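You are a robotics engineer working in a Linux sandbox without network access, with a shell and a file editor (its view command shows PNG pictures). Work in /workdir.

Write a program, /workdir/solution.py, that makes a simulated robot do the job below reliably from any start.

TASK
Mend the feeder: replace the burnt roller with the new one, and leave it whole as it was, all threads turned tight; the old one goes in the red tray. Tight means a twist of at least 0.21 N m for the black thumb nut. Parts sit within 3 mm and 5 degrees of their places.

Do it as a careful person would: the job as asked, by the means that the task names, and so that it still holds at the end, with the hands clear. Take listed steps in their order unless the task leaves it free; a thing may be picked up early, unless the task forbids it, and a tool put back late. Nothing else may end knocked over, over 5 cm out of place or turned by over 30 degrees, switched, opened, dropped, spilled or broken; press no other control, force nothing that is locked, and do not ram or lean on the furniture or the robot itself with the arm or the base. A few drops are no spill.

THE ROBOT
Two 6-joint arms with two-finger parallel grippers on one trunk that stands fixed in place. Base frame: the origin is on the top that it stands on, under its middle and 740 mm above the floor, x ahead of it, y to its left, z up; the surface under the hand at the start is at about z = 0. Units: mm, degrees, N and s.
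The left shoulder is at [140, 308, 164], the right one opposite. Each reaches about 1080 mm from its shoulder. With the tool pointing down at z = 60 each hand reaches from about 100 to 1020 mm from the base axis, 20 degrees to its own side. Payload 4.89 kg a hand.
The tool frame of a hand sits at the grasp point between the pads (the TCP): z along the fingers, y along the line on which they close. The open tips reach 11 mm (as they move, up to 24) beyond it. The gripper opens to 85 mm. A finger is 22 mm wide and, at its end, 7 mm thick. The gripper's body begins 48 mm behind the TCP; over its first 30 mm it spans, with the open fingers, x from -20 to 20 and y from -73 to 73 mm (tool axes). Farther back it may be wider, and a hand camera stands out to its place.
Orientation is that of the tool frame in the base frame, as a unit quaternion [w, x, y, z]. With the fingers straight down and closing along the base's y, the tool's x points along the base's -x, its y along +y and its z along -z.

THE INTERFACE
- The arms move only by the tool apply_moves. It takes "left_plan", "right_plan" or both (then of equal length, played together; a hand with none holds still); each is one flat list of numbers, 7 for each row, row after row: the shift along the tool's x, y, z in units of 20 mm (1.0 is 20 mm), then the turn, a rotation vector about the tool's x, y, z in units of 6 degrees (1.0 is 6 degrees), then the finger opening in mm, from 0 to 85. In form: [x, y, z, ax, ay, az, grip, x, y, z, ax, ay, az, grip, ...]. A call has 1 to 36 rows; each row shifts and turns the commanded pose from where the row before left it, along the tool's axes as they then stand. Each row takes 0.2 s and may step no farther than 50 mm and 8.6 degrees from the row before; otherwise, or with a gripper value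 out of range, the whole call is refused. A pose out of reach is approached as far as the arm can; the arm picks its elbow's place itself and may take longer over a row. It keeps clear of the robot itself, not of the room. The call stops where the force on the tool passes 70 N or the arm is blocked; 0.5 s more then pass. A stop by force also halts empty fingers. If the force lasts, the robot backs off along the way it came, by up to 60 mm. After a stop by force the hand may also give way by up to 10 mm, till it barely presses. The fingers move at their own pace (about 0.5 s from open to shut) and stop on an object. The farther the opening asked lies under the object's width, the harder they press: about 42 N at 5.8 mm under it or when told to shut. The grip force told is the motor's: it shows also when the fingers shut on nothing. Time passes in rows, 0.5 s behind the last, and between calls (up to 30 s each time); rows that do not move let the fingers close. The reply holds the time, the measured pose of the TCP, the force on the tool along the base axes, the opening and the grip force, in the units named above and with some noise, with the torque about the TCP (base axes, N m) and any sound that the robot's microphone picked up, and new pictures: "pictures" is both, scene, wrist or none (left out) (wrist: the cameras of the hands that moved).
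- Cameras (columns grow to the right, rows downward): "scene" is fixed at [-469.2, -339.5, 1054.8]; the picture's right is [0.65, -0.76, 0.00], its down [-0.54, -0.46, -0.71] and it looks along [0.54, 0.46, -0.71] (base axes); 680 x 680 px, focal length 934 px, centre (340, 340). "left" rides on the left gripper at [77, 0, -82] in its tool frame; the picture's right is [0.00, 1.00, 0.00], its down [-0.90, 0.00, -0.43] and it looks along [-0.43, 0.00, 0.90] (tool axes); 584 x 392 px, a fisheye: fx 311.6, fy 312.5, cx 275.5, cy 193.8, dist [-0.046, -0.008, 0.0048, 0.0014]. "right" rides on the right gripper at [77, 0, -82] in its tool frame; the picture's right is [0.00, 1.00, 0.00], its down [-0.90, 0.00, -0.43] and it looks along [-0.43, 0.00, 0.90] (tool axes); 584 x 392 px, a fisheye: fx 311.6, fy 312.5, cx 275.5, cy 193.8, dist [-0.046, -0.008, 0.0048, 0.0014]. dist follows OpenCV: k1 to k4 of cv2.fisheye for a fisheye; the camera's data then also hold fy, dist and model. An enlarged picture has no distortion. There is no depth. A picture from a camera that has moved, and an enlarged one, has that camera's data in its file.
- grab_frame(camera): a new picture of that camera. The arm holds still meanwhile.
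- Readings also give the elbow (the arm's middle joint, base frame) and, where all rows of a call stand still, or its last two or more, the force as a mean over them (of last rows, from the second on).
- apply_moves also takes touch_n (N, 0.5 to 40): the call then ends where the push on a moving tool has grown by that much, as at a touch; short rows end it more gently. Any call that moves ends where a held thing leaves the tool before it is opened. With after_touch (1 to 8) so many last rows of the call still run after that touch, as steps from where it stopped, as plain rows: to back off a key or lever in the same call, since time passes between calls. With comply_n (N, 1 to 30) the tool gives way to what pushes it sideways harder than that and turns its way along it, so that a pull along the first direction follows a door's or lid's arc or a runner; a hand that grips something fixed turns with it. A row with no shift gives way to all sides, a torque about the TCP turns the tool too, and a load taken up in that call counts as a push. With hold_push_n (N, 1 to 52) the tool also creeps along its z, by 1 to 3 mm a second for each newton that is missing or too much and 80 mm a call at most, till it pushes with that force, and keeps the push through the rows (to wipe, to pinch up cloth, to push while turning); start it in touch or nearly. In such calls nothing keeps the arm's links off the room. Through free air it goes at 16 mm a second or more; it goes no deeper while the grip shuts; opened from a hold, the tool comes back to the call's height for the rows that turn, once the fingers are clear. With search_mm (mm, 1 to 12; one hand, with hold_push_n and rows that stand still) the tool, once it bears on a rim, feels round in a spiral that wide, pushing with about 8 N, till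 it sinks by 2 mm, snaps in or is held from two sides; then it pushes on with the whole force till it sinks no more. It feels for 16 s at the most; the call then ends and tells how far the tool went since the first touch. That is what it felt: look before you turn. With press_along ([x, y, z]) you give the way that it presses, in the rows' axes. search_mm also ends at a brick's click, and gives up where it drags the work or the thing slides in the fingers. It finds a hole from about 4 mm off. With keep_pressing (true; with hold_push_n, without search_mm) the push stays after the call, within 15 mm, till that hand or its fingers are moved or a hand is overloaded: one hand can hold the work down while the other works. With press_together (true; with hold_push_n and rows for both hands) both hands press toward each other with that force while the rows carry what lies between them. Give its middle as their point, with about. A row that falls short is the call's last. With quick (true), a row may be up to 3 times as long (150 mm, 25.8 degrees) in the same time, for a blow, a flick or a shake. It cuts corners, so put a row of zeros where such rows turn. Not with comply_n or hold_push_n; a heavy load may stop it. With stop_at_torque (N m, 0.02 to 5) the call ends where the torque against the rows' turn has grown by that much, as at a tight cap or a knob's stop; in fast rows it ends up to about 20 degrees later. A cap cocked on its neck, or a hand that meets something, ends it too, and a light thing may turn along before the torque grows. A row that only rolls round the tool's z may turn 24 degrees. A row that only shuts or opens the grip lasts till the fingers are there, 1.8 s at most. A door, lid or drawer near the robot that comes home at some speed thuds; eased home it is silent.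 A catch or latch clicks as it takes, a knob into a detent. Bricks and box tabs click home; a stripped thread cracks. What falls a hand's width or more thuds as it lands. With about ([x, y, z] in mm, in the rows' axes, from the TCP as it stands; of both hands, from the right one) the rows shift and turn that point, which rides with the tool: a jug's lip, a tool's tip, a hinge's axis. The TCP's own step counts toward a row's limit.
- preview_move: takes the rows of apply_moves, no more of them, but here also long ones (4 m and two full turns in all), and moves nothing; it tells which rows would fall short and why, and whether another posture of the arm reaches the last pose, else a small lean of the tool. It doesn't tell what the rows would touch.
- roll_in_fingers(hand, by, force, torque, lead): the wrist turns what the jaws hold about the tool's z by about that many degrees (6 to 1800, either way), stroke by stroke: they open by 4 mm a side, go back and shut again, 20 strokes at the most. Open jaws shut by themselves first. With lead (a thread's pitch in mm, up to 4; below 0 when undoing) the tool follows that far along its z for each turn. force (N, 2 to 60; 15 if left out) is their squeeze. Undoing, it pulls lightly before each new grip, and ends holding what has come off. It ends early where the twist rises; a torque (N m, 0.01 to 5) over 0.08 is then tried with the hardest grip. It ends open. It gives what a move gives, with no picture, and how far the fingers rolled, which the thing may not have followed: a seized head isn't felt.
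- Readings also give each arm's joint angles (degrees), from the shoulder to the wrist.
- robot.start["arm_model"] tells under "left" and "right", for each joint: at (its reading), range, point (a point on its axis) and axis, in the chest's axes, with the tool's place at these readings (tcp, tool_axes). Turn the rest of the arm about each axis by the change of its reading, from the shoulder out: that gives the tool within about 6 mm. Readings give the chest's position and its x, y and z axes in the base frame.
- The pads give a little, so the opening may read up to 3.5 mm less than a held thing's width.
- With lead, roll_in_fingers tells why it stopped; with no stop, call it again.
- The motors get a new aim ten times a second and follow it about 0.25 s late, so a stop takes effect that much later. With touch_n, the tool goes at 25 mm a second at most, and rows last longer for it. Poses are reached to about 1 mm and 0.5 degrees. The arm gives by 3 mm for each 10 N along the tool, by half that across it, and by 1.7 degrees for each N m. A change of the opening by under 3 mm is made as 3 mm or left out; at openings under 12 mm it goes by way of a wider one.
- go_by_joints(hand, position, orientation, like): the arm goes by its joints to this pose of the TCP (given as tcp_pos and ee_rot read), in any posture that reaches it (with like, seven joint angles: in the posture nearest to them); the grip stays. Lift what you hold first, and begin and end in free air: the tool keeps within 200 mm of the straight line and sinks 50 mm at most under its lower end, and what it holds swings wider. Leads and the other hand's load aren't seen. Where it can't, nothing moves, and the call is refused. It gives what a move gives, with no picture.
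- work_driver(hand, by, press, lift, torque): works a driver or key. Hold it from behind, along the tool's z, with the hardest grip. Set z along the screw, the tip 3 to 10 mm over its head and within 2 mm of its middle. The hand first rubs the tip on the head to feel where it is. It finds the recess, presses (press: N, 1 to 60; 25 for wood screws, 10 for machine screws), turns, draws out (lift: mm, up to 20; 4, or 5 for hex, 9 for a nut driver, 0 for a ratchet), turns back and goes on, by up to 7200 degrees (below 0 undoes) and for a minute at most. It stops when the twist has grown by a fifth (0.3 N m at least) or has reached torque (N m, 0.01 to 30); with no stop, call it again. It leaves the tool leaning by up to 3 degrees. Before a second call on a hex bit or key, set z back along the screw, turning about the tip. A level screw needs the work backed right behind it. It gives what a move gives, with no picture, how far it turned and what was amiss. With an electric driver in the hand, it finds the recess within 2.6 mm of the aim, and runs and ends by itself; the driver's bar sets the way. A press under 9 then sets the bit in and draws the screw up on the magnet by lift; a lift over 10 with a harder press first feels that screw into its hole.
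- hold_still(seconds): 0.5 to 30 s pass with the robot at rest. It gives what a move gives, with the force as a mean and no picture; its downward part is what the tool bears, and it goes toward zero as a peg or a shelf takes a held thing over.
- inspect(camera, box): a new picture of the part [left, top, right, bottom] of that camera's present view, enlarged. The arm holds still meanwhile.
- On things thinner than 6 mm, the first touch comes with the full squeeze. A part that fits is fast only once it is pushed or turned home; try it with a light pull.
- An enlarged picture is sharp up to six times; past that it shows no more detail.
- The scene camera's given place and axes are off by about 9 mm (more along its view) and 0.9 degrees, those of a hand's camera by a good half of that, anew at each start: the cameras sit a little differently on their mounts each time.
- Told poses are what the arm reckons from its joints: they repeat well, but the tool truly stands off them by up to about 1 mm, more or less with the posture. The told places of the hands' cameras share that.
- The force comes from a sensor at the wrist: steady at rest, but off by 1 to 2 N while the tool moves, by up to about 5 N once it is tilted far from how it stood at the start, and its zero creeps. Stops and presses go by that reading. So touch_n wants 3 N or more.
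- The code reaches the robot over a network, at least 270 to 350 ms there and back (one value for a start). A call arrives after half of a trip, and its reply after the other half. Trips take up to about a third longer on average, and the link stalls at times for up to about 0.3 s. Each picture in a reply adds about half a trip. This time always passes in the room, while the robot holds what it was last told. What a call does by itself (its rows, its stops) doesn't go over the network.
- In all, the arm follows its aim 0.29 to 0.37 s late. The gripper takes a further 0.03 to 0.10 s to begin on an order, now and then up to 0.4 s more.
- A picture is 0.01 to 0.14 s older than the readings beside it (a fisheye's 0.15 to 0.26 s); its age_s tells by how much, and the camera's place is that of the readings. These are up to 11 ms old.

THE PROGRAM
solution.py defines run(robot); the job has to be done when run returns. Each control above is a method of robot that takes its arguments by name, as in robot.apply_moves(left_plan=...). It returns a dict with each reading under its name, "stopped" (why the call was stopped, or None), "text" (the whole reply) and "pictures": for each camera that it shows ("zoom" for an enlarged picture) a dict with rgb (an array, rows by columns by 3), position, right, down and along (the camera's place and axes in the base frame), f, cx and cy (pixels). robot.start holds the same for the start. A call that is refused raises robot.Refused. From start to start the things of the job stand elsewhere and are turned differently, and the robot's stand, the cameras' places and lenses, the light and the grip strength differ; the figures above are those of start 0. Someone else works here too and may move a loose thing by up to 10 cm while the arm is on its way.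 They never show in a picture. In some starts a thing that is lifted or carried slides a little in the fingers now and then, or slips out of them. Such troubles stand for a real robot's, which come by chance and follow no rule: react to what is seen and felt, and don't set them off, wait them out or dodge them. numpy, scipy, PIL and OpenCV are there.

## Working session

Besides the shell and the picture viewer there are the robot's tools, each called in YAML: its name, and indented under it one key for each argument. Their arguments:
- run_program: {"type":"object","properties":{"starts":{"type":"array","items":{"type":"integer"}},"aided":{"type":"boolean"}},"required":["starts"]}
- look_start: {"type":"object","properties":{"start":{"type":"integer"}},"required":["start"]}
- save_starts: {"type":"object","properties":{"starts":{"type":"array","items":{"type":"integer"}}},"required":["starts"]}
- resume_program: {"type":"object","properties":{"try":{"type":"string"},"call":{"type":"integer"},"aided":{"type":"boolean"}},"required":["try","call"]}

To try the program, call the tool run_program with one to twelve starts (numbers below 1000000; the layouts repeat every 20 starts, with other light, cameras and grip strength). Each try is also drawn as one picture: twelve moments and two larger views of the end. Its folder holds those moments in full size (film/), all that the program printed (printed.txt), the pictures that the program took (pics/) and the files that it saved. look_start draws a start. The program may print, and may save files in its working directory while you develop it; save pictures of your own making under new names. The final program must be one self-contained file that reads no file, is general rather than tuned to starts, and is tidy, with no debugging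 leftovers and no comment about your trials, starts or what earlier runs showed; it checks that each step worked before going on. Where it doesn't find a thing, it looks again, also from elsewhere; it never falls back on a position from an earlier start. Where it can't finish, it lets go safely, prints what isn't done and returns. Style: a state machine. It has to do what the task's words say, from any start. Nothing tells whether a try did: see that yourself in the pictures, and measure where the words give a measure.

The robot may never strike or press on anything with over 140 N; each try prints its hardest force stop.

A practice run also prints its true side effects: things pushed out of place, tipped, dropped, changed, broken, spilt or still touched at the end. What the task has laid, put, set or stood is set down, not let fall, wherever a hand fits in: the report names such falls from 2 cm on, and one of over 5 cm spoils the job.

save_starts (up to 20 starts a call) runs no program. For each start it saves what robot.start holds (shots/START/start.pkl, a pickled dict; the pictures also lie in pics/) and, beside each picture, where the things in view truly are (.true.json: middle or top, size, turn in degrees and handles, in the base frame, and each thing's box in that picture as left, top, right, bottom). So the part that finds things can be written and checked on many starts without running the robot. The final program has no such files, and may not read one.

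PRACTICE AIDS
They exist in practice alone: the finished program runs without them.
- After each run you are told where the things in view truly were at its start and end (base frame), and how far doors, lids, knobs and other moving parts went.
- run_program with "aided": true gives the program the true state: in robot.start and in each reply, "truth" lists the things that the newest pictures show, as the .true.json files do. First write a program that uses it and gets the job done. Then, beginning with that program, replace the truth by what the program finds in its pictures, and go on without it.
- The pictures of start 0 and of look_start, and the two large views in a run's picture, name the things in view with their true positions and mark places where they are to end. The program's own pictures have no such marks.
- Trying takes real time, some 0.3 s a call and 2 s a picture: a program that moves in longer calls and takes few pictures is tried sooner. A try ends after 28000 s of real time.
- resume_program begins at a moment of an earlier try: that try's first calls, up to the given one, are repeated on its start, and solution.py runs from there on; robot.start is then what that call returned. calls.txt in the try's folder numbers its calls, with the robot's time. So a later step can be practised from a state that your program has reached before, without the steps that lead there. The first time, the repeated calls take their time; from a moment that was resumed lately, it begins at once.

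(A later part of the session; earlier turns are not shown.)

```bash
cd /workdir; cat ev.py; cat devtail.py | head -60; sed -n 1,400p runs/030_start717/log.txt | cut -c1-200 | sed -n 60,160p
```

```text
import sys,re
for r in sys.argv[1:]:
    print('==',r); last=None; n=0
    for l in open(f'runs/{r}/log.txt'):
        l=l.strip()
        if re.match(r'\d+ t',l): n=l.split()[0]
        if l.startswith('EXAMINE') or (l.startswith('>>>') and not re.match(r'>>> (The .* is (on the|in the)|Not done|Found|Setback in \w+: the .* slipped)',l)):
            l=l.replace('>>> ','').replace(', ',',').replace('Setback in ','').replace('EXAMINE','EX').replace('truth','T').replace('thumb ','').replace('bridge ','')
            if l!=last: print(n,l[:150])
            last=l


# ---- development wrapper
import pickle as _pk, time as _tm, sys as _sys, traceback as _tb
_LIMITS = [1000, 3300]; _T0 = _tm.time()
def _log(*a):
    with open('log.txt', 'a') as f: f.write(' '.join(str(x) for x in a) + '\n')
_print = print
_SAID = []
def print(*a):
    _log('>>>', *a); _SAID.append(' '.join(map(str, a)))
class _Proxy:
    def __init__(s, r): s._r = r; s.start = r.start; s.Refused = r.Refused; s.n = 0; s.t = 0; s.truth = None
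    def __getattr__(s, name):
        def call(**k):
            who = [f.f_code.co_name for f in _frames() if 'self' in f.f_locals and isinstance(f.f_locals['self'], Job) and f.f_code.co_name not in ('run',) and not f.f_code.co_name.startswith('<')]
            s.n += 1
            if s.n > _LIMITS[0] or _tm.time() - _T0 > _LIMITS[1]: raise SystemError('WATCHDOG')
            r = getattr(s._r, name)(**k)
            extra = ' / '.join(l[:160] for l in r.get('text', '').split('\n') if l and not l.startswith(('left_', 'right_', 'time', 'chest', 'right joints allow', 'left joints allow', 'truth')))
            extra = extra.replace('the force on the tool changed by as much as was asked', 'touch').split('; the commanded pose now lies')[0]
            if name == 'apply_moves':
                h = 'left' if 'left_plan' in k else 'right'; s.t = r['time']
                w, x, y, z = r[h + '_ee_rot']; R = np.eye(4); R[:3, :3] = Rotation.from_quat([x, y, z, w]).as_matrix()
                _log(f"{s.n} t{r['time']:.0f} {'<'.join(who[:2])} {h[0]}{len(k[h + '_plan']) // 7}", r[h + '_tcp_pos'], f"y{heading(R):.1f} l{180 - lean_of(R):.1f} F", r.get(h + '_mean force') or r[h + '_force'], 'T', r[h + '_torque'], 'g', r[h + '_finger_gap'], r[h + '_finger_force'], {a: b for a, b in k.items() if 'plan' not in a} or '', extra)
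            elif name == 'preview_move':
                if 'every row' not in extra: _log(s.n, 'PREVIEW', '<'.join(who[:2]), extra[:130])
            elif name not in ('inspect', 'grab_frame'): _log(s.n, name, k, extra)
            if r.get('truth'):
                s.truth = r['truth']
            return r
        return call
def _frames():
    f = _sys._getframe()
    while f: yield f; f = f.f_back
_N = [0]
def _dump(tag, kind, pose0, pose, support, view, blockers):
    _N[0] += 1; name = f'f{_N[0]:03d}_{tag}_{kind.name.split()[-1]}'
    st = step_between(pose0, pose)
    tr = getattr(_JOB[0].hand.robot, 'truth', None) or []
    tr = tr['things'] if isinstance(tr, dict) else tr
    tr = [(t.get('centre'), t.get('yaw'), t.get('tilt')) for t in tr if kind.name.split()[-1] in t['name'] and 'centre' in t and np.hypot(*(np.array(t['centre'][:2]) - pose[:2, 3])) < 130]
    _log('   FIT', name, f'sup {support:.2f} step', np.round(st, 2).tolist(), 'at', np.round(pose[:3, 3], 1).tolist(), round(heading(pose), 1), tr or '')
    im = view.raw.copy(); P = outline(view, kind, pose, view.fingers() + list(blockers))[0]
    for p in (view.pixels(P) if len(P) else []): cv2.circle(im, (int(p[0] * 8), int(p[1] * 8)), 4, (0, 255, 255), -1, cv2.LINE_AA, 3)
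    cv2.imwrite(name + '.jpg', im[..., ::-1])
    d = {k: v for k, v in view.__dict__.items() if k not in ('cache', 'lens', 'raw')}
    _pk.dump(dict(view=d, png=cv2.imencode('.png', view.raw)[1], lens=view.lens.__dict__, kind=kind.name, pose0=pose0, pose=pose, blockers=list(blockers)), open(name + '.pkl', 'wb'))
_dump0 = _dump
def _dump(*a):
    try: _dump0(*a)
    except Exception as e: _log('DUMP FAILED', repr(e))
_fit_standing, _fit = fit_standing, fit
def fit_standing(kind, pose, view, blockers, doubt=10.0):
    r = _fit_standing(kind, pose, view, blockers, doubt); who = _sys._getframe(1).f_code.co_name
    if who != 'find': _dump(_sys._getframe(2).f_code.co_name.strip('<>'), kind, pose, *r, view, blockers)
    return r
def fit(kind, pose, views, doubt, reaches, blockers=(), mount_doubt=(0,) * 6):
    r = _fit(kind, pose, views, doubt, reaches, blockers, mount_doubt); who = _sys._getframe(1).f_code.co_name
    if who == '<genexpr>' and _sys._getframe(2).f_code.co_name == 'sits_on_pins': who = 'sits_on_pins'
80 t216 wide_views<track_down r9 [136.6, -161.6, 318.7] y179.7 l10.0 F [-0.43, -0.46, 0.77] T [0.03, -0.03, 0.0] g 85.3 0.1  
83 t220 wide_views<track_down r11 [280.8, -175.4, 317.8] y134.8 l14.8 F [-0.21, -0.16, -0.39] T [-0.01, -0.07, 0.0] g 85.3 0.1  
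86 t225 wide_views<track_down r13 [46.9, -162.8, 317.6] y-180.0 l14.9 F [0.1, -0.21, -0.57] T [-0.01, 0.08, -0.01] g 85.3 0.1  
89 t231 examine<_log_examine r14 [155.0, -295.8, 134.5] y-149.9 l35.0 F [0.97, -1.17, -1.25] T [0.06, 0.2, -0.1] g 85.3 0.1  
92 t237 examine<_log_examine r19 [37.5, -264.6, 135.0] y119.9 l35.1 F [-0.11, -1.59, 1.34] T [0.32, 0.07, 0.06] g 85.3 0.1  
   FIT f007_fallen_nut sup 0.61 step [-6.56, 13.24, 12.39, 12.62, 88.18, -14.4] at [74.0, -325.4, 15.0] -55.1 [([87.0, -329.0, 15.0], 72.0, 90)]
   FIT f008_fallen_nut sup 0.61 step [-6.56, 13.24, 12.39, 12.62, 88.18, -14.4] at [74.0, -325.4, 15.0] -55.1 [([87.0, -329.0, 15.0], 72.0, 90)]
   EXAMINE thumb nut [88, -188, 12] True AWKWARD [77, -186, 15] 89 truth [([78, -182, 15], 90), ([91, 1, 100], 0)]
>>> Found the thumb nut lying awkwardly.
94 t246 rescue r1 [37.5, -264.6, 135.0] y119.9 l35.1 F [0.06, -1.69, 1.34] T [0.27, 0.03, 0.08] g 39.1 0.1  
95 PREVIEW rescue right hand would fall short: row 13, 14, 15 (row 13: the arm would meet the robot's body; short by 6.0 mm and 0.0 degrees; another
96 PREVIEW rescue right hand would fall short: row 13, 14, 15 (row 13: the arm would meet the robot's body; short by 6.0 mm and 0.0 degrees; another
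97 PREVIEW rescue right hand would fall short: row 15, 16, 17 (row 15: the arm would meet the robot's body; short by 6.0 mm and 0.0 degrees; another
98 PREVIEW rescue right hand would fall short: row 27 (row 27: the arm would meet the robot's body; short by 25.0 mm and 0.0 degrees; another postur
99 PREVIEW rescue right hand would fall short: row 28 (row 28: the arm would meet the robot's body; short by 25.0 mm and 0.0 degrees; another postur
100 PREVIEW rescue right hand would fall short: row 30 (row 30: the arm would meet the robot's body; short by 25.0 mm and 0.0 degrees; another postur
101 PREVIEW rescue right hand would fall short: row 14 (row 14: the arm would meet the robot's body; short by 22.0 mm and 0.0 degrees; another postur
102 PREVIEW rescue right hand would fall short: row 14 (row 14: the arm would meet the robot's body; short by 22.0 mm and 0.0 degrees; another postur
103 PREVIEW rescue right hand would fall short: row 16 (row 16: the arm would meet the robot's body; short by 22.0 mm and 0.0 degrees; another postur
105 t256 rescue r24 [113.4, -228.2, 118.9] y-107.2 l50.1 F [0.26, -2.95, -0.05] T [0.26, 0.04, -0.12] g 39.1 0.1  
106 t257 go_down_on<rescue r4 [101.3, -268.3, 83.4] y-107.4 l50.2 F [0.6, -2.2, 0.4] T [0.21, 0.06, -0.11] g 29.2 0.0  
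107 t260 go_down_on<rescue r15 [91.9, -297.7, 57.6] y-107.2 l50.1 F [0.8, -2.4, 0.1] T [0.23, 0.07, -0.14] g 29.2 0.1 {'touch_n': 8} right hand out of reach, approached as far as the arm can: row 9 (r
>>> Setback in RESCUE: the right arm did not get there: it fell short.
108 t266 recover r25 [116.6, -219.2, 146.3] y-107.4 l50.1 F [0.2, -3.6, -0.3] T [0.27, 0.05, -0.12] g 29.2 0.0 {'touch_n': 30} 
109 t268 locate r1 [116.7, -219.3, 146.1] y-107.4 l50.1 F [0.12, -3.24, -0.43] T [0.22, 0.06, -0.11] g 85.3 0.0  
111 t272 wide_views<track_down r15 [212.2, -326.5, 317.1] y179.9 l15.2 F [0.08, -0.32, -0.52] T [0.02, 0.07, -0.03] g 85.3 0.0  
114 t280 wide_views<track_down r28 [-63.8, -325.2, 317.8] y0.0 l14.9 F [-0.54, -0.2, 1.06] T [-0.04, -0.07, 0.0] g 85.3 0.0  
117 t286 wide_views<track_down r16 [119.0, -233.0, 317.7] y-90.1 l15.2 F [0.33, -0.77, 0.7] T [0.09, -0.02, 0.01] g 85.3 0.1  
119 PREVIEW examine<_log_examine right hand would fall short: row 26, 27, 28, 29, 30 (row 26: the arm would meet the robot's body; short by 5.0 mm and 8.0 degrees;
120 PREVIEW examine<_log_examine right hand would fall short: row 28, 29, 30 (row 28: the arm would meet the robot's body; short by 10.0 mm and 7.0 degrees; no cle
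121 PREVIEW examine<_log_examine right hand would fall short: row 28, 29, 30 (row 28: the arm would meet the robot's body; short by 10.0 mm and 4.0 degrees; no cle
122 PREVIEW examine<_log_examine right hand would fall short: row 22, 23, 24, 25 (row 22: the arm would meet the robot's body; short by 4.0 mm and 4.0 degrees; no 
123 PREVIEW examine<_log_examine right hand would fall short: row 22, 23, 24, 25 (row 22: the arm would meet the robot's body; short by 4.0 mm and 4.0 degrees; no 
124 PREVIEW examine<_log_examine right hand would fall short: row 25, 26, 27 (row 25: the arm would meet the robot's body; short by 3.0 mm and 4.0 degrees; no clea
126 t294 examine<_log_examine r11 [43.6, -255.2, 134.4] y-59.9 l35.0 F [-0.32, -1.56, 1.12] T [0.29, 0.06, 0.08] g 85.3 0.1  
129 t302 examine<_log_examine r28 [43.4, -254.8, 134.4] y119.9 l34.9 F [-0.34, -1.58, 1.2] T [0.3, -0.01, 0.1] g 85.3 0.1  
   FIT f009_fallen_nut sup 0.89 step [8.65, -2.18, 13.04, -119.21, 18.82, 118.18] at [94.7, -331.6, 15.6] -75.6 [([87.0, -329.0, 15.0], 72.0, 90)]
   FIT f010_fallen_nut sup 0.89 step [8.65, -2.18, 13.04, -119.21, 18.82, 118.18] at [94.7, -331.6, 15.6] -75.6 [([87.0, -329.0, 15.0], 72.0, 90)]
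   EXAMINE thumb nut [79, -183, 12] True AWKWARD [78, -183, 16] 91 truth [([78, -182, 15], 90), ([91, 1, 100], 0)]
>>> Found the thumb nut lying awkwardly.
131 t309 rescue r1 [43.4, -254.8, 134.3] y119.9 l34.9 F [-0.42, -1.58, 1.27] T [0.29, 0.02, 0.09] g 40.1 0.1  
132 PREVIEW rescue right hand would fall short: row 13, 14 (row 13: the arm would meet the robot's body; short by 6.0 mm and 0.0 degrees; no clear po
133 PREVIEW rescue right hand would fall short: row 13, 14 (row 13: the arm would meet the robot's body; short by 6.0 mm and 0.0 degrees; no clear po
134 PREVIEW rescue right hand would fall short: row 15, 16 (row 15: the arm would meet the robot's body; short by 6.0 mm and 0.0 degrees; no clear po
135 PREVIEW rescue right hand would fall short: row 13, 14 (row 13: the arm would meet the robot's body; short by 17.0 mm and 0.0 degrees; no clear p
136 PREVIEW rescue right hand would fall short: row 13, 14 (row 13: the arm would meet the robot's body; short by 17.0 mm and 0.0 degrees; no clear p
137 PREVIEW rescue right hand would fall short: row 15, 16 (row 15: the arm would meet the robot's body; short by 17.0 mm and 0.0 degrees; no clear p
138 PREVIEW rescue right hand would fall short: row 14 (row 14: the arm would meet the robot's body; short by 21.0 mm and 0.0 degrees; another postur
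139 PREVIEW rescue right hand would fall short: row 14 (row 14: the arm would meet the robot's body; short by 21.0 mm and 0.0 degrees; another postur
140 PREVIEW rescue right hand would fall short: row 16 (row 16: the arm would meet the robot's body; short by 21.0 mm and 0.0 degrees; another postur
>>> Setback in RESCUE: no grip fits on the thumb nut.
141 t316 recover r10 [34.3, -239.7, 179.7] y119.9 l34.9 F [-0.1, -1.1, 1.5] T [0.25, 0.05, 0.08] g 40.1 0.0 {'touch_n': 30} 
142 t317 locate r1 [34.4, -239.6, 179.7] y119.9 l34.9 F [0.05, -1.39, 1.17] T [0.25, 0.05, 0.06] g 85.3 0.0  
144 t322 wide_views<track_down r15 [222.8, -322.9, 319.3] y45.1 l10.0 F [0.4, -0.44, 0.05] T [0.0, 0.12, -0.02] g 85.3 0.1  
146 PREVIEW wide_views<track_down right hand would fall short: row 22 (row 22: joint 6 at its end (1 is at the shoulder); short by 242.0 mm and 22.0 degrees; anothe
147 PREVIEW wide_views<track_down right hand would fall short: row 22 (row 22: joint 6 at its end (1 is at the shoulder); short by 242.0 mm and 22.0 degrees; anothe
148 PREVIEW wide_views<track_down right hand would fall short: row 22 (row 22: joint 6 at its end (1 is at the shoulder); short by 242.0 mm and 22.0 degrees; anothe
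150 t332 wide_views<track_down r36 [-38.2, -318.3, 317.9] y-45.1 l15.2 F [0.0, -0.1, 1.3] T [0.05, 0.03, 0.02] g 85.3 0.1  
151 t334 wide_views<track_down r3 [-38.3, -318.6, 317.8] y-45.2 l15.2 F [0.05, -0.06, 1.44] T [0.02, 0.07, 0.0] g 85.3 0.1  
154 t338 wide_views<track_down r12 [119.4, -232.7, 317.7] y-90.0 l15.3 F [0.64, -0.58, 0.72] T [0.05, -0.02, 0.02] g 85.3 0.0  
157 t344 examine<_log_examine r11 [43.8, -261.3, 134.3] y-60.0 l34.9 F [-0.19, -1.18, 1.39] T [0.3, 0.09, 0.06] g 85.3 0.1  
160 t351 examine<_log_examine r28 [43.1, -260.7, 134.7] y120.1 l34.7 F [-0.58, -1.58, 1.39] T [0.27, -0.02, 0.12] g 85.3 0.0  
   FIT f011_fallen_nut sup 0.89 step [8.18, 3.67, 13.12, -120.15, 21.92, 117.93] at [94.9, -331.9, 15.7] -80.6 [([87.0, -329.0, 15.0], 72.0, 90)]
   FIT f012_fallen_nut sup 0.89 step [8.18, 3.67, 13.12, -120.15, 21.92, 117.93] at [94.9, -331.9, 15.7] -80.6 [([87.0, -329.0, 15.0], 72.0, 90)]
   EXAMINE thumb nut [85, -182, 12] True AWKWARD [78, -182, 15] 92 truth [([78, -182, 15], 90), ([91, 1, 100], 0)]
>>> Found the thumb nut lying awkwardly.
162 t358 rescue r1 [43.1, -260.7, 134.7] y120.2 l34.8 F [-0.6, -1.53, 1.37] T [0.25, -0.02, 0.11] g 39.4 0.1  
163 PREVIEW rescue right hand would fall short: row 13, 14 (row 13: the arm would meet the robot's body; short by 6.0 mm and 0.0 degrees; another pos
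164 PREVIEW rescue right hand would fall short: row 13, 14 (row 13: the arm would meet the robot's body; short by 6.0 mm and 0.0 degrees; another pos
165 PREVIEW rescue right hand would fall short: row 15, 16 (row 15: the arm would meet the robot's body; short by 6.0 mm and 0.0 degrees; another pos
166 PREVIEW rescue right hand would fall short: row 13, 14 (row 13: the arm would meet the robot's body; short by 17.0 mm and 0.0 degrees; no clear p
167 PREVIEW rescue right hand would fall short: row 13, 14 (row 13: the arm would meet the robot's body; short by 17.0 mm and 0.0 degrees; no clear p
168 PREVIEW rescue right hand would fall short: row 15, 16 (row 15: the arm would meet the robot's body; short by 17.0 mm and 0.0 degrees; no clear p
169 PREVIEW rescue right hand would fall short: row 14 (row 14: the arm would meet the robot's body; short by 22.0 mm and 0.0 degrees; another postur
170 PREVIEW rescue right hand would fall short: row 14 (row 14: the arm would meet the robot's body; short by 22.0 mm and 0.0 degrees; another postur
171 PREVIEW rescue right hand would fall short: row 16 (row 16: the arm would meet the robot's body; short by 22.0 mm and 0.0 degrees; another postur
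>>> Setback in RESCUE: no grip fits on the thumb nut.
172 t364 recover r10 [35.0, -246.1, 179.3] y120.2 l34.7 F [-0.3, -1.3, 1.4] T [0.25, 0.03, 0.1] g 39.4 0.0 {'touch_n': 30} 
173 t366 locate r1 [35.0, -246.1, 179.2] y120.2 l34.8 F [-0.23, -1.41, 1.39] T [0.25, 0.03, 0.11] g 85.3 0.0  
175 t370 wide_views<track_down r15 [223.2, -323.0, 318.8] y44.8 l10.0 F [0.04, -0.33, -0.11] T [-0.04, 0.01, 0.0] g 85.3 0.1  
177 PREVIEW wide_views<track_down right hand would fall short: row 22 (row 22: joint 6 at its end (1 is at the shoulder); short by 243.0 mm and 22.0 degrees; anothe
178 PREVIEW wide_views<track_down right hand would fall short: row 22 (row 22: joint 6 at its end (1 is at the shoulder); short by 243.0 mm and 22.0 degrees; anothe
179 PREVIEW wide_views<track_down right hand would fall short: row 22 (row 22: joint 6 at its end (1 is at the shoulder); short by 243.0 mm and 22.0 degrees; anothe
181 t381 wide_views<track_down r36 [-38.1, -319.4, 317.9] y-45.0 l15.1 F [-0.1, -0.3, 0.5] T [0.03, 0.04, 0.02] g 85.3 0.0  
182 t383 wide_views<track_down r3 [-38.1, -319.4, 318.0] y-45.2 l15.1 F [-0.12, -0.21, 0.91] T [0.0, 0.02, 0.02] g 85.3 0.1  
185 t388 wide_views<track_down r12 [119.0, -233.0, 317.7] y-89.9 l14.8 F [0.52, -0.72, 0.61] T [0.1, 0.04, -0.01] g 85.3 0.1  
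188 t393 examine<_log_examine r11 [44.1, -261.5, 134.1] y-60.1 l34.9 F [-0.35, -1.32, 1.18] T [0.3, 0.07, 0.08] g 85.3 0.0  
191 t401 examine<_log_examine r28 [43.8, -261.6, 134.2] y120.2 l34.8 F [-0.16, -2.21, 1.35] T [0.35, 0.04, 0.14] g 85.3 0.1  
   FIT f013_fallen_nut sup 0.89 step [8.13, 3.39, 12.51, -119.74, 22.26, 118.19] at [95.0, -332.5, 15.1] -86.4 [([87.0, -329.0, 15.0], 72.0, 90)]
   FIT f014_fallen_nut sup 0.89 step [8.13, 3.39, 12.51, -119.74, 22.26, 118.19] at [95.0, -332.5, 15.1] -86.4 [([87.0, -329.0, 15.0], 72.0, 90)]
   EXAMINE thumb nut [85, -182, 12] True AWKWARD [79, -182, 15] 91 truth [([78, -182, 15], 90), ([91, 1, 100], 0)]
>>> Found the thumb nut lying awkwardly.
193 t409 rescue r1 [43.8, -261.6, 134.2] y120.2 l34.8 F [-0.14, -2.13, 1.36] T [0.36, 0.05, 0.14] g 39.1 0.1  
194 PREVIEW rescue right hand would fall short: row 13, 14 (row 13: the arm would meet the robot's body; short by 7.0 mm and 0.0 degrees; no clear po
195 PREVIEW rescue right hand would fall short: row 13, 14 (row 13: the arm would meet the robot's body; short by 7.0 mm and 0.0 degrees; no clear po
196 PREVIEW rescue right hand would fall short: row 15, 16 (row 15: the arm would meet the robot's body; short by 7.0 mm and 0.0 degrees; no clear po
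197 PREVIEW rescue right hand would fall short: row 13, 14 (row 13: the arm would meet the robot's body; short by 18.0 mm and 0.0 degrees; no clear p
198 PREVIEW rescue right hand would fall short: row 13, 14 (row 13: the arm would meet the robot's body; short by 18.0 mm and 0.0 degrees; no clear p
199 PREVIEW rescue right hand would fall short: row 15, 16 (row 15: the arm would meet the robot's body; short by 18.0 mm and 0.0 degrees; no clear p
200 PREVIEW rescue right hand would fall short: row 14 (row 14: the arm would meet the robot's body; short by 23.0 mm and 0.0 degrees; another postur
201 PREVIEW rescue right hand would fall short: row 14 (row 14: the arm would meet the robot's body; short by 23.0 mm and 0.0 degrees; another postur
```

```bash
cd /workdir; ls runs/030_start717 runs/030_start717/film
```

```text
runs/030_start717:
calls.txt
f001_match_guard_guard.jpg
f001_match_guard_guard.pkl
f002_match_guard_guard.jpg
f002_match_guard_guard.pkl
f003_unscrew_nut.jpg
f003_unscrew_nut.pkl
f004_set_down_nut.jpg
f004_set_down_nut.pkl
f005_reach_for_nut.jpg
f005_reach_for_nut.pkl
f006_is_still_there_nut.jpg
f006_is_still_there_nut.pkl
f007_fallen_nut.jpg
f007_fallen_nut.pkl
f008_fallen_nut.jpg
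f008_fallen_nut.pkl
f009_fallen_nut.jpg
f009_fallen_nut.pkl
f010_fallen_nut.jpg
f010_fallen_nut.pkl
f011_fallen_nut.jpg
f011_fallen_nut.pkl
f012_fallen_nut.jpg
f012_fallen_nut.pkl
f013_fallen_nut.jpg
f013_fallen_nut.pkl
f014_fallen_nut.jpg
f014_fallen_nut.pkl
f015_fallen_nut.jpg
f015_fallen_nut.pkl
f016_fallen_nut.jpg
f016_fallen_nut.pkl
f017_reach_for_roller.jpg
f017_reach_for_roller.pkl
f018_reach_for_roller.jpg
f018_reach_for_roller.pkl
f019_is_still_there_roller.jpg
f019_is_still_there_roller.pkl
film
film.png
log.txt
pics
printed.txt
solution.py

runs/030_start717/film:
00_0s.png
01_25s.png
02_42s.png
03_71s.png
04_111s.png
05_149s.png
06_177s.png
07_225s.png
08_294s.png
09_370s.png
10_433s.png
11_523s.png
```

```bash
cd /workdir; python3 ev.py 030_start704 030_start700 030_start713 | cut -c1-170; for r in 702 705 709 704; do echo == $r; grep -E "close_on<rescue|set_down<park|RESULT|Setback" runs/030_start$r/log.txt | cut -c1-175 | sed -n 3,22p; done
```

```text
== 030_start704
60 NEXT: the nut is no longer between the fingers.
62 RESULT ok nut other
78 ROLL new roller trunk 96
== 030_start700
63 NOROLL nut plate
70 RESULT ok nut plate
== 030_start713
63 NOROLL nut tray
70 RESULT ok nut tray
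87 ROLL new roller trunk 144
== 702
52 t143 set_down<park r1 [420.5, -199.8, 26.9] y-15.4 l0.1 F [0.16, -0.03, 0.36] T [0.03, 0.01, 0.03] g 44.9 0.1  
53 t145 set_down<park r7 [419.9, -199.9, 117.9] y-15.4 l0.2 F [-0.3, 0.0, -0.5] T [0.02, -0.04, 0.01] g 44.9 0.1  
>>> Setback in NEXT: the right arm did not get there: it fell short.
105 t272 close_on<rescue r1 [-28.4, -233.4, 28.4] y-179.1 l30.1 F [1.13, 0.25, 0.83] T [-0.05, 0.21, 0.02] g 29.2 37.5  
112 t292 set_down<park r20 [434.5, -213.6, 30.1] y135.2 l60.4 F [-3.4, -1.5, 0.0] T [0.12, -0.19, -0.38] g 29.2 38.1 {'touch_n': 6} 
113 t296 set_down<park r12 [434.4, -213.6, 22.0] y135.2 l60.4 F [-3.6, -1.0, 1.2] T [0.09, -0.21, -0.38] g 28.9 37.7 {'touch_n': 4} stopped in row 11 (right hand): touch
114 t297 set_down<park r1 [434.4, -213.6, 22.0] y135.2 l60.4 F [-3.68, -1.04, 0.48] T [0.06, -0.22, -0.36] g 44.9 0.0  
115 t299 set_down<park r7 [477.7, -257.3, 78.5] y135.0 l60.3 F [-4.0, -0.9, -0.5] T [0.13, -0.15, -0.41] g 44.9 0.0  
134 t339 close_on<rescue r1 [414.8, -197.2, 31.1] y135.0 l20.1 F [0.97, 0.22, 1.4] T [-0.04, 0.18, -0.03] g 28.5 37.7  
140 t353 set_down<park r20 [429.7, -210.2, 26.3] y134.6 l57.4 F [-3.2, -1.0, 0.3] T [0.07, -0.22, -0.32] g 28.5 38.1 {'touch_n': 6} 
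141 t356 set_down<park r13 [430.0, -210.3, 22.7] y134.4 l57.4 F [-3.4, -1.3, 0.5] T [0.14, -0.23, -0.39] g 28.5 37.2 {'touch_n': 4} stopped in row 6 (right hand): touch
142 t357 set_down<park r1 [430.0, -210.3, 22.6] y134.5 l57.5 F [-3.59, -1.01, 0.31] T [0.07, -0.24, -0.35] g 44.5 0.1  
143 t359 set_down<park r7 [471.0, -252.5, 77.2] y134.6 l57.4 F [-3.5, -0.4, -0.5] T [0.1, -0.13, -0.32] g 44.5 0.1  
>>> RESULT ok thumb nut own
>>> Setback in NEXT: the right arm did not get there: it fell short.
== 705
52 t151 set_down<park r1 [380.3, -240.4, 27.3] y-105.5 l0.0 F [-0.1, -0.37, 0.07] T [0.06, -0.03, 0.0] g 43.9 0.0  
53 t154 set_down<park r7 [380.0, -239.8, 117.1] y-105.5 l0.0 F [-0.3, 0.0, -0.6] T [0.02, -0.03, -0.01] g 43.9 0.0  
>>> Setback in NEXT: the right arm did not get there: it fell short.
98 t258 close_on<rescue r1 [4.8, -289.2, 29.2] y99.0 l30.0 F [-0.32, 0.51, 2.79] T [0.13, -0.03, 0.01] g 18.0 33.7  
104 t275 set_down<park r20 [379.6, -240.4, 37.5] y29.8 l0.5 F [-0.3, 0.1, -0.5] T [0.02, -0.03, 0.01] g 18.0 34.0 {'touch_n': 6} 
105 t278 set_down<park r13 [379.9, -240.3, 31.3] y29.8 l0.5 F [-0.3, 0.2, -0.2] T [0.0, -0.05, 0.0] g 18.0 34.1 {'touch_n': 4} stopped in row 9 (right hand): touch
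106 t279 set_down<park r1 [379.9, -240.3, 31.3] y29.8 l0.5 F [-0.04, 0.24, -0.51] T [-0.02, 0.04, 0.0] g 44.5 0.0  
107 t282 set_down<park r7 [379.4, -241.0, 121.7] y29.8 l0.5 F [-0.3, 0.3, -0.5] T [-0.04, -0.04, -0.03] g 44.5 0.1  
129 t329 close_on<rescue r1 [403.5, -235.5, 30.1] y119.9 l30.0 F [-0.38, -0.45, -2.66] T [0.25, 0.05, -0.02] g 28.4 33.5  
135 t344 set_down<park r19 [385.8, -229.4, 29.4] y59.9 l42.8 F [-1.5, 0.2, 2.6] T [0.21, -0.35, 0.11] g 28.4 33.7 {'touch_n': 6} 
136 t346 set_down<park r12 [385.8, -229.4, 24.7] y59.8 l42.6 F [-1.4, -0.4, 3.3] T [0.24, -0.32, 0.07] g 28.4 34.4 {'touch_n': 4} stopped in row 8 (right hand): touch
137 t348 set_down<park r1 [385.8, -229.4, 24.6] y59.8 l42.6 F [-1.36, -0.06, 2.54] T [0.21, -0.3, 0.09] g 44.5 0.0  
138 t350 set_down<park r7 [409.8, -188.1, 94.1] y59.8 l42.6 F [-1.2, 0.2, 2.5] T [0.2, -0.31, 0.05] g 44.5 0.1  
>>> RESULT ok thumb nut own
>>> Setback in NEXT: the new roller slipped out of the fingers.
== 709
52 t148 set_down<park r1 [320.2, -119.9, 27.0] y-14.6 l0.2 F [0.04, -0.13, 0.33] T [0.03, -0.02, 0.03] g 44.8 0.1  
53 t150 set_down<park r7 [320.0, -119.8, 117.4] y-14.6 l0.3 F [-0.1, -0.2, -0.4] T [0.05, -0.03, 0.0] g 44.8 0.1  
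99 t255 close_on<rescue r1 [401.4, -377.7, 32.4] y-151.2 l0.3 F [-0.14, -0.72, 0.31] T [0.07, -0.03, 0.0] g 18.1 39.8  
105 t269 set_down<park r20 [325.8, -121.1, 37.2] y165.5 l0.4 F [-0.4, -0.5, -0.1] T [0.1, -0.07, 0.02] g 18.1 40.2 {'touch_n': 6} 
106 t272 set_down<park r12 [325.9, -120.9, 32.4] y165.5 l0.4 F [0.0, -0.3, 0.4] T [0.06, -0.03, 0.02] g 18.1 40.2 {'touch_n': 4} stopped in row 7 (right hand): touch
107 t273 set_down<park r1 [325.9, -120.9, 32.4] y164.9 l0.4 F [-0.2, -0.31, 0.22] T [0.07, -0.04, 0.01] g 44.4 0.1  
108 t276 set_down<park r7 [325.2, -121.9, 121.2] y164.9 l0.5 F [-0.1, -0.7, -0.5] T [0.11, 0.0, 0.0] g 44.4 0.1  
>>> Setback in RESCUE: no grip fits on the thumb nut.
180 t470 close_on<rescue r1 [321.0, -116.4, 32.6] y74.2 l10.0 F [-0.51, -0.82, 1.07] T [0.13, -0.04, 0.03] g 28.5 39.7  
186 t485 set_down<park r20 [330.3, -130.3, 32.5] y135.6 l62.1 F [-0.6, -2.0, -0.1] T [0.12, -0.08, -0.2] g 28.5 40.3 {'touch_n': 6} 
187 t488 set_down<park r12 [330.2, -130.4, 21.0] y135.5 l62.2 F [-0.5, -2.1, 1.1] T [0.11, -0.06, -0.19] g 28.5 39.9 {'touch_n': 4} 
>>> Setback in RESCUE: the thumb nut found no footing.
192 t504 set_down<park r19 [330.4, -130.5, 32.3] y135.6 l62.1 F [-0.5, -1.8, -0.1] T [0.1, -0.08, -0.18] g 28.5 40.0 {'touch_n': 6} 
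193 t508 set_down<park r12 [330.4, -130.7, 20.9] y135.6 l62.1 F [-0.9, -1.5, 0.5] T [0.11, -0.02, -0.15] g 28.5 39.8 {'touch_n': 4} 
>>> Setback in PARK: the thumb nut found no footing.
198 t523 set_down<park r19 [330.7, -130.5, 32.8] y135.7 l62.0 F [-0.2, -2.0, 0.1] T [0.09, -0.08, -0.17] g 28.5 39.9 {'touch_n': 6} 
199 t527 set_down<park r13 [330.7, -130.5, 21.0] y135.4 l62.1 F [-0.7, -2.2, 0.5] T [0.15, -0.05, -0.21] g 28.5 39.2 {'touch_n': 4} 
>>> Setback in PARK: the thumb nut found no footing.
204 t543 set_down<park r20 [330.6, -130.4, 32.0] y135.6 l62.1 F [-0.5, -2.0, 0.2] T [0.08, -0.12, -0.18] g 28.5 39.7 {'touch_n': 6} 
205 t547 set_down<park r13 [330.2, -130.3, 21.0] y135.5 l62.3 F [-0.5, -1.5, 3.0] T [0.07, -0.02, -0.14] g 28.5 40.0 {'touch_n': 4} 
== 704
52 t150 set_down<park r1 [380.3, -119.9, 27.1] y-104.6 l0.2 F [-0.69, -0.25, 0.23] T [0.03, -0.11, 0.0] g 44.4 0.0  
53 t152 set_down<park r7 [379.8, -120.1, 117.1] y-104.6 l0.2 F [-0.7, 0.0, 0.2] T [0.0, -0.1, -0.01] g 44.4 0.1  
>>> Setback in NEXT: the thumb nut is no longer between the fingers.
>>> RESULT ok thumb nut other
```

```bash
cd /workdir; sed -n '/^108 t/,/^126 t/p' runs/030_start709/log.txt | cut -c1-190; sed -n '/^205 t/,/^229 t/p' runs/030_start709/log.txt | grep -v PREVIEW | cut -c1-170; ls runs/030_start709/f0*jpg | tr '\n' ' ' | sed 's/runs\/030_start709\///g'
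```

```text
108 t276 set_down<park r7 [325.2, -121.9, 121.2] y164.9 l0.5 F [-0.1, -0.7, -0.5] T [0.11, 0.0, 0.0] g 44.4 0.1  
109 t277 locate r1 [325.2, -121.9, 121.1] y164.9 l0.4 F [-0.14, -0.72, -0.75] T [0.08, -0.01, 0.01] g 85.1 0.1  
111 t281 wide_views<track_down r11 [305.7, -128.9, 319.2] y-179.9 l10.1 F [-0.44, -0.52, -0.43] T [0.08, -0.07, 0.0] g 85.1 0.0  
114 t285 wide_views<track_down r9 [390.6, -43.3, 318.8] y-179.9 l10.0 F [0.02, -0.54, -0.31] T [0.13, -0.08, 0.02] g 85.1 0.0  
117 t291 wide_views<track_down r13 [220.8, -214.1, 318.5] y-179.9 l10.0 F [-0.55, -0.64, -0.46] T [-0.01, 0.01, 0.01] g 85.1 0.2  
120 t297 examine<_log_examine r12 [181.7, -340.5, 132.1] y-150.2 l35.0 F [-0.38, -0.87, 0.46] T [0.09, -0.15, 0.05] g 85.1 0.2  
123 t305 examine<_log_examine r27 [151.0, -309.2, 131.8] y59.9 l35.0 F [-0.16, -0.23, 0.24] T [0.15, -0.12, 0.08] g 85.1 0.0  
   FIT f009_fallen_nut sup 0.56 step [0.06, -4.6, 9.33, -40.9, 80.53, 22.48] at [112.2, -383.4, 9.3] 46.7 
   FIT f010_fallen_nut sup 0.56 step [0.06, -4.6, 9.33, -40.9, 80.53, 22.48] at [112.2, -383.4, 9.3] 46.7 
   EXAMINE thumb nut [47, -215, 9] True AWKWARD [42, -211, 9] 90 truth [([13, 123, 14], 90), ([93, 0, 100], 0)]
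>>> Found the thumb nut lying awkwardly.
125 t313 rescue r1 [151.0, -309.2, 131.8] y60.0 l34.9 F [-0.48, -0.42, 1.04] T [0.11, -0.09, 0.06] g 40.0 0.1  
>>> Setback in RESCUE: no grip fits on the thumb nut.
126 t316 recover r11 [159.8, -292.7, 178.8] y60.0 l34.9 F [-0.3, -0.2, 0.8] T [0.07, -0.05, 0.04] g 40.0 0.0 {'touch_n': 30} 
205 t547 set_down<park r13 [330.2, -130.3, 21.0] y135.5 l62.3 F [-0.5, -1.5, 3.0] T [0.07, -0.02, -0.14] g 28.5 40.0 {'touch_n': 4} 
>>> Setback in PARK: the thumb nut found no footing.
206 t554 recover r31 [420.7, -220.4, 108.6] y135.6 l62.1 F [-0.3, -1.7, -0.5] T [0.13, -0.03, -0.16] g 28.5 39.7 {'touch_n': 30} 
208 t557 park r7 [373.8, -174.0, 79.6] y135.8 l62.1 F [-0.27, -1.49, -0.86] T [0.13, -0.08, -0.19] g 28.5 39.8  
210 t563 set_down<park r19 [330.6, -130.4, 32.3] y135.6 l62.1 F [-0.7, -1.9, -0.6] T [0.14, -0.07, -0.2] g 28.5 39.5 {'touch_n': 6} 
211 t566 set_down<park r13 [330.5, -130.5, 21.0] y135.5 l62.2 F [-1.1, -1.8, 2.4] T [0.16, 0.04, -0.16] g 28.5 39.9 {'touch_n': 4} 
>>> Setback in PARK: the thumb nut found no footing.
212 t574 recover r31 [421.1, -220.0, 108.3] y135.6 l62.1 F [-0.4, -1.6, -0.5] T [0.13, -0.03, -0.16] g 28.5 39.9 {'touch_n': 30} 
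214 t577 park r7 [373.9, -174.3, 79.7] y135.8 l62.1 F [-0.45, -1.95, -0.81] T [0.14, -0.08, -0.2] g 28.5 40.1  
216 t582 set_down<park r20 [330.7, -130.4, 32.3] y134.8 l61.8 F [-0.1, -1.6, -0.4] T [0.12, -0.03, -0.14] g 28.5 39.6 {'touch_n': 6} 
217 t586 set_down<park r13 [330.7, -130.5, 21.0] y134.8 l61.8 F [-0.4, -1.6, 0.4] T [0.11, -0.08, -0.16] g 28.5 39.9 {'touch_n': 4} stopped in row 13 (right hand): touch
218 t588 set_down<park r1 [330.7, -130.5, 21.0] y134.8 l61.8 F [-0.36, -1.8, 0.0] T [0.1, -0.06, -0.15] g 44.4 0.1  
219 t590 set_down<park r8 [374.9, -173.7, 80.0] y134.8 l61.8 F [-0.8, -2.1, -0.5] T [0.16, -0.05, -0.25] g 44.4 0.0  
220 t592 locate r1 [374.8, -173.6, 79.8] y134.8 l61.8 F [-0.69, -1.91, -0.4] T [0.14, -0.06, -0.23] g 85.1 0.0  
222 t596 wide_views<track_down r13 [340.4, -121.1, 318.0] y179.8 l14.9 F [-0.76, -1.21, -0.07] T [0.13, -0.1, -0.03] g 85.1 0.1  
225 t602 examine<_log_examine r10 [322.3, -122.6, 158.8] y-179.8 l0.1 F [-0.42, -0.85, -0.13] T [0.18, -0.11, 0.01] g 85.1 0.0  
228 t609 examine<_log_examine r20 [322.1, -122.4, 158.6] y-59.8 l0.3 F [-0.22, -0.85, 0.38] T [0.09, -0.05, 0.02] g 85.1 0.1  
   FIT f021_fallen_nut sup 0.98 step [1.09, -0.9, 1.3, 0.0, 0.0, -12.47] at [321.0, -122.2, 1.3] 174.6 [([322.0, -122.0, 9.0], -118.0, 0)]
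   FIT f022_fallen_nut sup 0.98 step [1.09, -0.9, 1.3, 0.0, 0.0, -12.47] at [321.0, -122.2, 1.3] 174.6 [([322.0, -122.0, 9.0], -118.0, 0)]
   EXAMINE thumb nut [16, 121, 9] True TABLE [15, 121, 9] 0 truth [([15, 122, 9], 0), ([93, 0, 100], 0)]
>>> Found the thumb nut on the table.
>>> The thumb nut is on the table.
>>> RESULT ok thumb nut tray
230 t618 reach_for<pick r1 [322.2, -122.4, 158.6] y-59.8 l0.3 F [-0.29, -0.83, 0.28] T [0.11, -0.01, 0.01] g 59.2 0.1  
232 t626 reach_for<pick r30 [-57.7, -258.3, 120.1] y175.5 l39.9 F [-0.55, -0.07, -0.69] T [0.05, -0.05, 0.02] g 59.2 0.1  
   FIT f023_reach_for_roller sup 0.98 step [-0.57, -0.14, 0.0, 0.0, 0.0, -0.0] at [-2.5, -262.3, 0.0] 175.3 [([-1.0, -263.0, 24.0], 3.0, 0)]
234 t628 go_down_on<pick r2 [-48.2, -258.5, 108.4] y175.5 l39.9 F [-0.4, -0.6, 0.0] T [0.03, -0.05, 0.03] g 59.2 0.0  
235 t632 go_down_on<pick r15 [-12.5, -261.4, 45.8] y175.5 l39.9 F [-0.8, -0.5, -0.5] T [0.03, -0.13, 0.04] g 59.2 0.1 {'touch_n': 8} 
   FIT f024_is_still_there_roller sup 0.92 step [0.27, -0.16, 0.0, 0.0, 0.0, -0.0] at [-2.8, -262.1, 0.0] 175.3 [([-1.0, -263.0, 24.0], 3.0, 0)]
237 t635 close_on<pick r1 [-12.7, -261.5, 45.9] y175.4 l39.9 F [-0.59, -0.69, 0.01] T [0.04, -0.1, 0.03] g 42.5 39.4  
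238 t637 take_up<pick r6 [-38.2, -259.5, 97.1] y175.4 l39.9 F [-0.5, -0.6, -1.7] T [0.07, -0.1, 0.01] g 42.5 39.6  
240 t644 _roll<_roll_next r27 [-94.9, -150.8, 97.0] y-7.6 l49.8 F [0.0, -0.35, -1.57] T [0.04, -0.05, 0.01] g 42.5 39.4  
241 t649 set_down<_roll r20 [-41.7, -157.5, 37.6] y-7.6 l49.8 F [-0.3, -0.4, -1.7] T [0.03, -0.07, 0.01] g 42.5 39.5 {'touch_n': 6} 
242 t652 set_down<_roll r12 [-41.8, -157.4, 32.6] y-7.1 l50.1 F [0.0, -0.4, 0.1] T [0.04, -0.04, 0.01] g 42.5 39.2 {'touch_n': 4} stopped in row 7 (right hand): touch
243 t653 set_down<_roll r1 [-41.8, -157.4, 32.5] y-7.1 l50.1 F [0.04, -0.47, 0.05] T [0.05, -0.03, 0.01] g 58.8 0.1  
244 t656 set_down<_roll r7 [-95.1, -150.8, 96.5] y-7.2 l50.2 F [0.0, -0.6, -0.6] T [0.07, -0.1, 0.01] g 58.8 0.0  
245 t658 _roll<_roll_next r1 [-95.0, -150.8, 96.3] y-7.1 l50.1 F [0.08, -0.66, -0.56] T [0.05, -0.08, 0.0] g 0.0 28.5  
>>> ROLL new roller trunk 105
246 t659 locate r1 [-95.0, -150.8, 96.3] y-7.1 l50.1 F [0.06, -0.66, -0.48] T [0.04, -0.06, 0.0] g 85.1 0.1  
Traceback (most recent call last):
  File "solution.py", line 1997, in run
    try: job.run()
         ~~~~~~~^^
  File "solution.py", line 1074, in run
    state = getattr(self, state.name.lower())()
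  File "solution.py", line 1174, in locate
    if apart(part.pose, part.home) < 80 and self.sits_on_pins(part):
       ~~~~~^^^^^^^^^^^^^^^^^^^^^^
  File "solution.py", line 66, in apart
    return float(np.hypot(*(a[:2, 3] - b[:2, 3])))
                                       ~^^^^^^^
TypeError: 'NoneType' object is not subscriptable

f001_match_guard_guard.jpg f002_match_guard_guard.jpg f003_unscrew_nut.jpg f004_set_down_nut.jpg f005_reach_for_nut.jpg f006_is_still_there_nut.jpg f007_fallen_nut.jpg f008_fallen_nut.jpg f009_fallen_nut.jpg f010_fallen_nut.jpg f011_fallen_nut.jpg f012_fallen_nut.jpg f013_fallen_nut.jpg f014_fallen_nut.jpg f015_fallen_nut.jpg f016_fallen_nut.jpg f017_fallen_nut.jpg f018_fallen_nut.jpg f019_fallen_nut.jpg f020_fallen_nut.jpg f021_fallen_nut.jpg f022_fallen_nut.jpg f023_reach_for_roller.jpg f024_is_still_there_roller.jpg 
```

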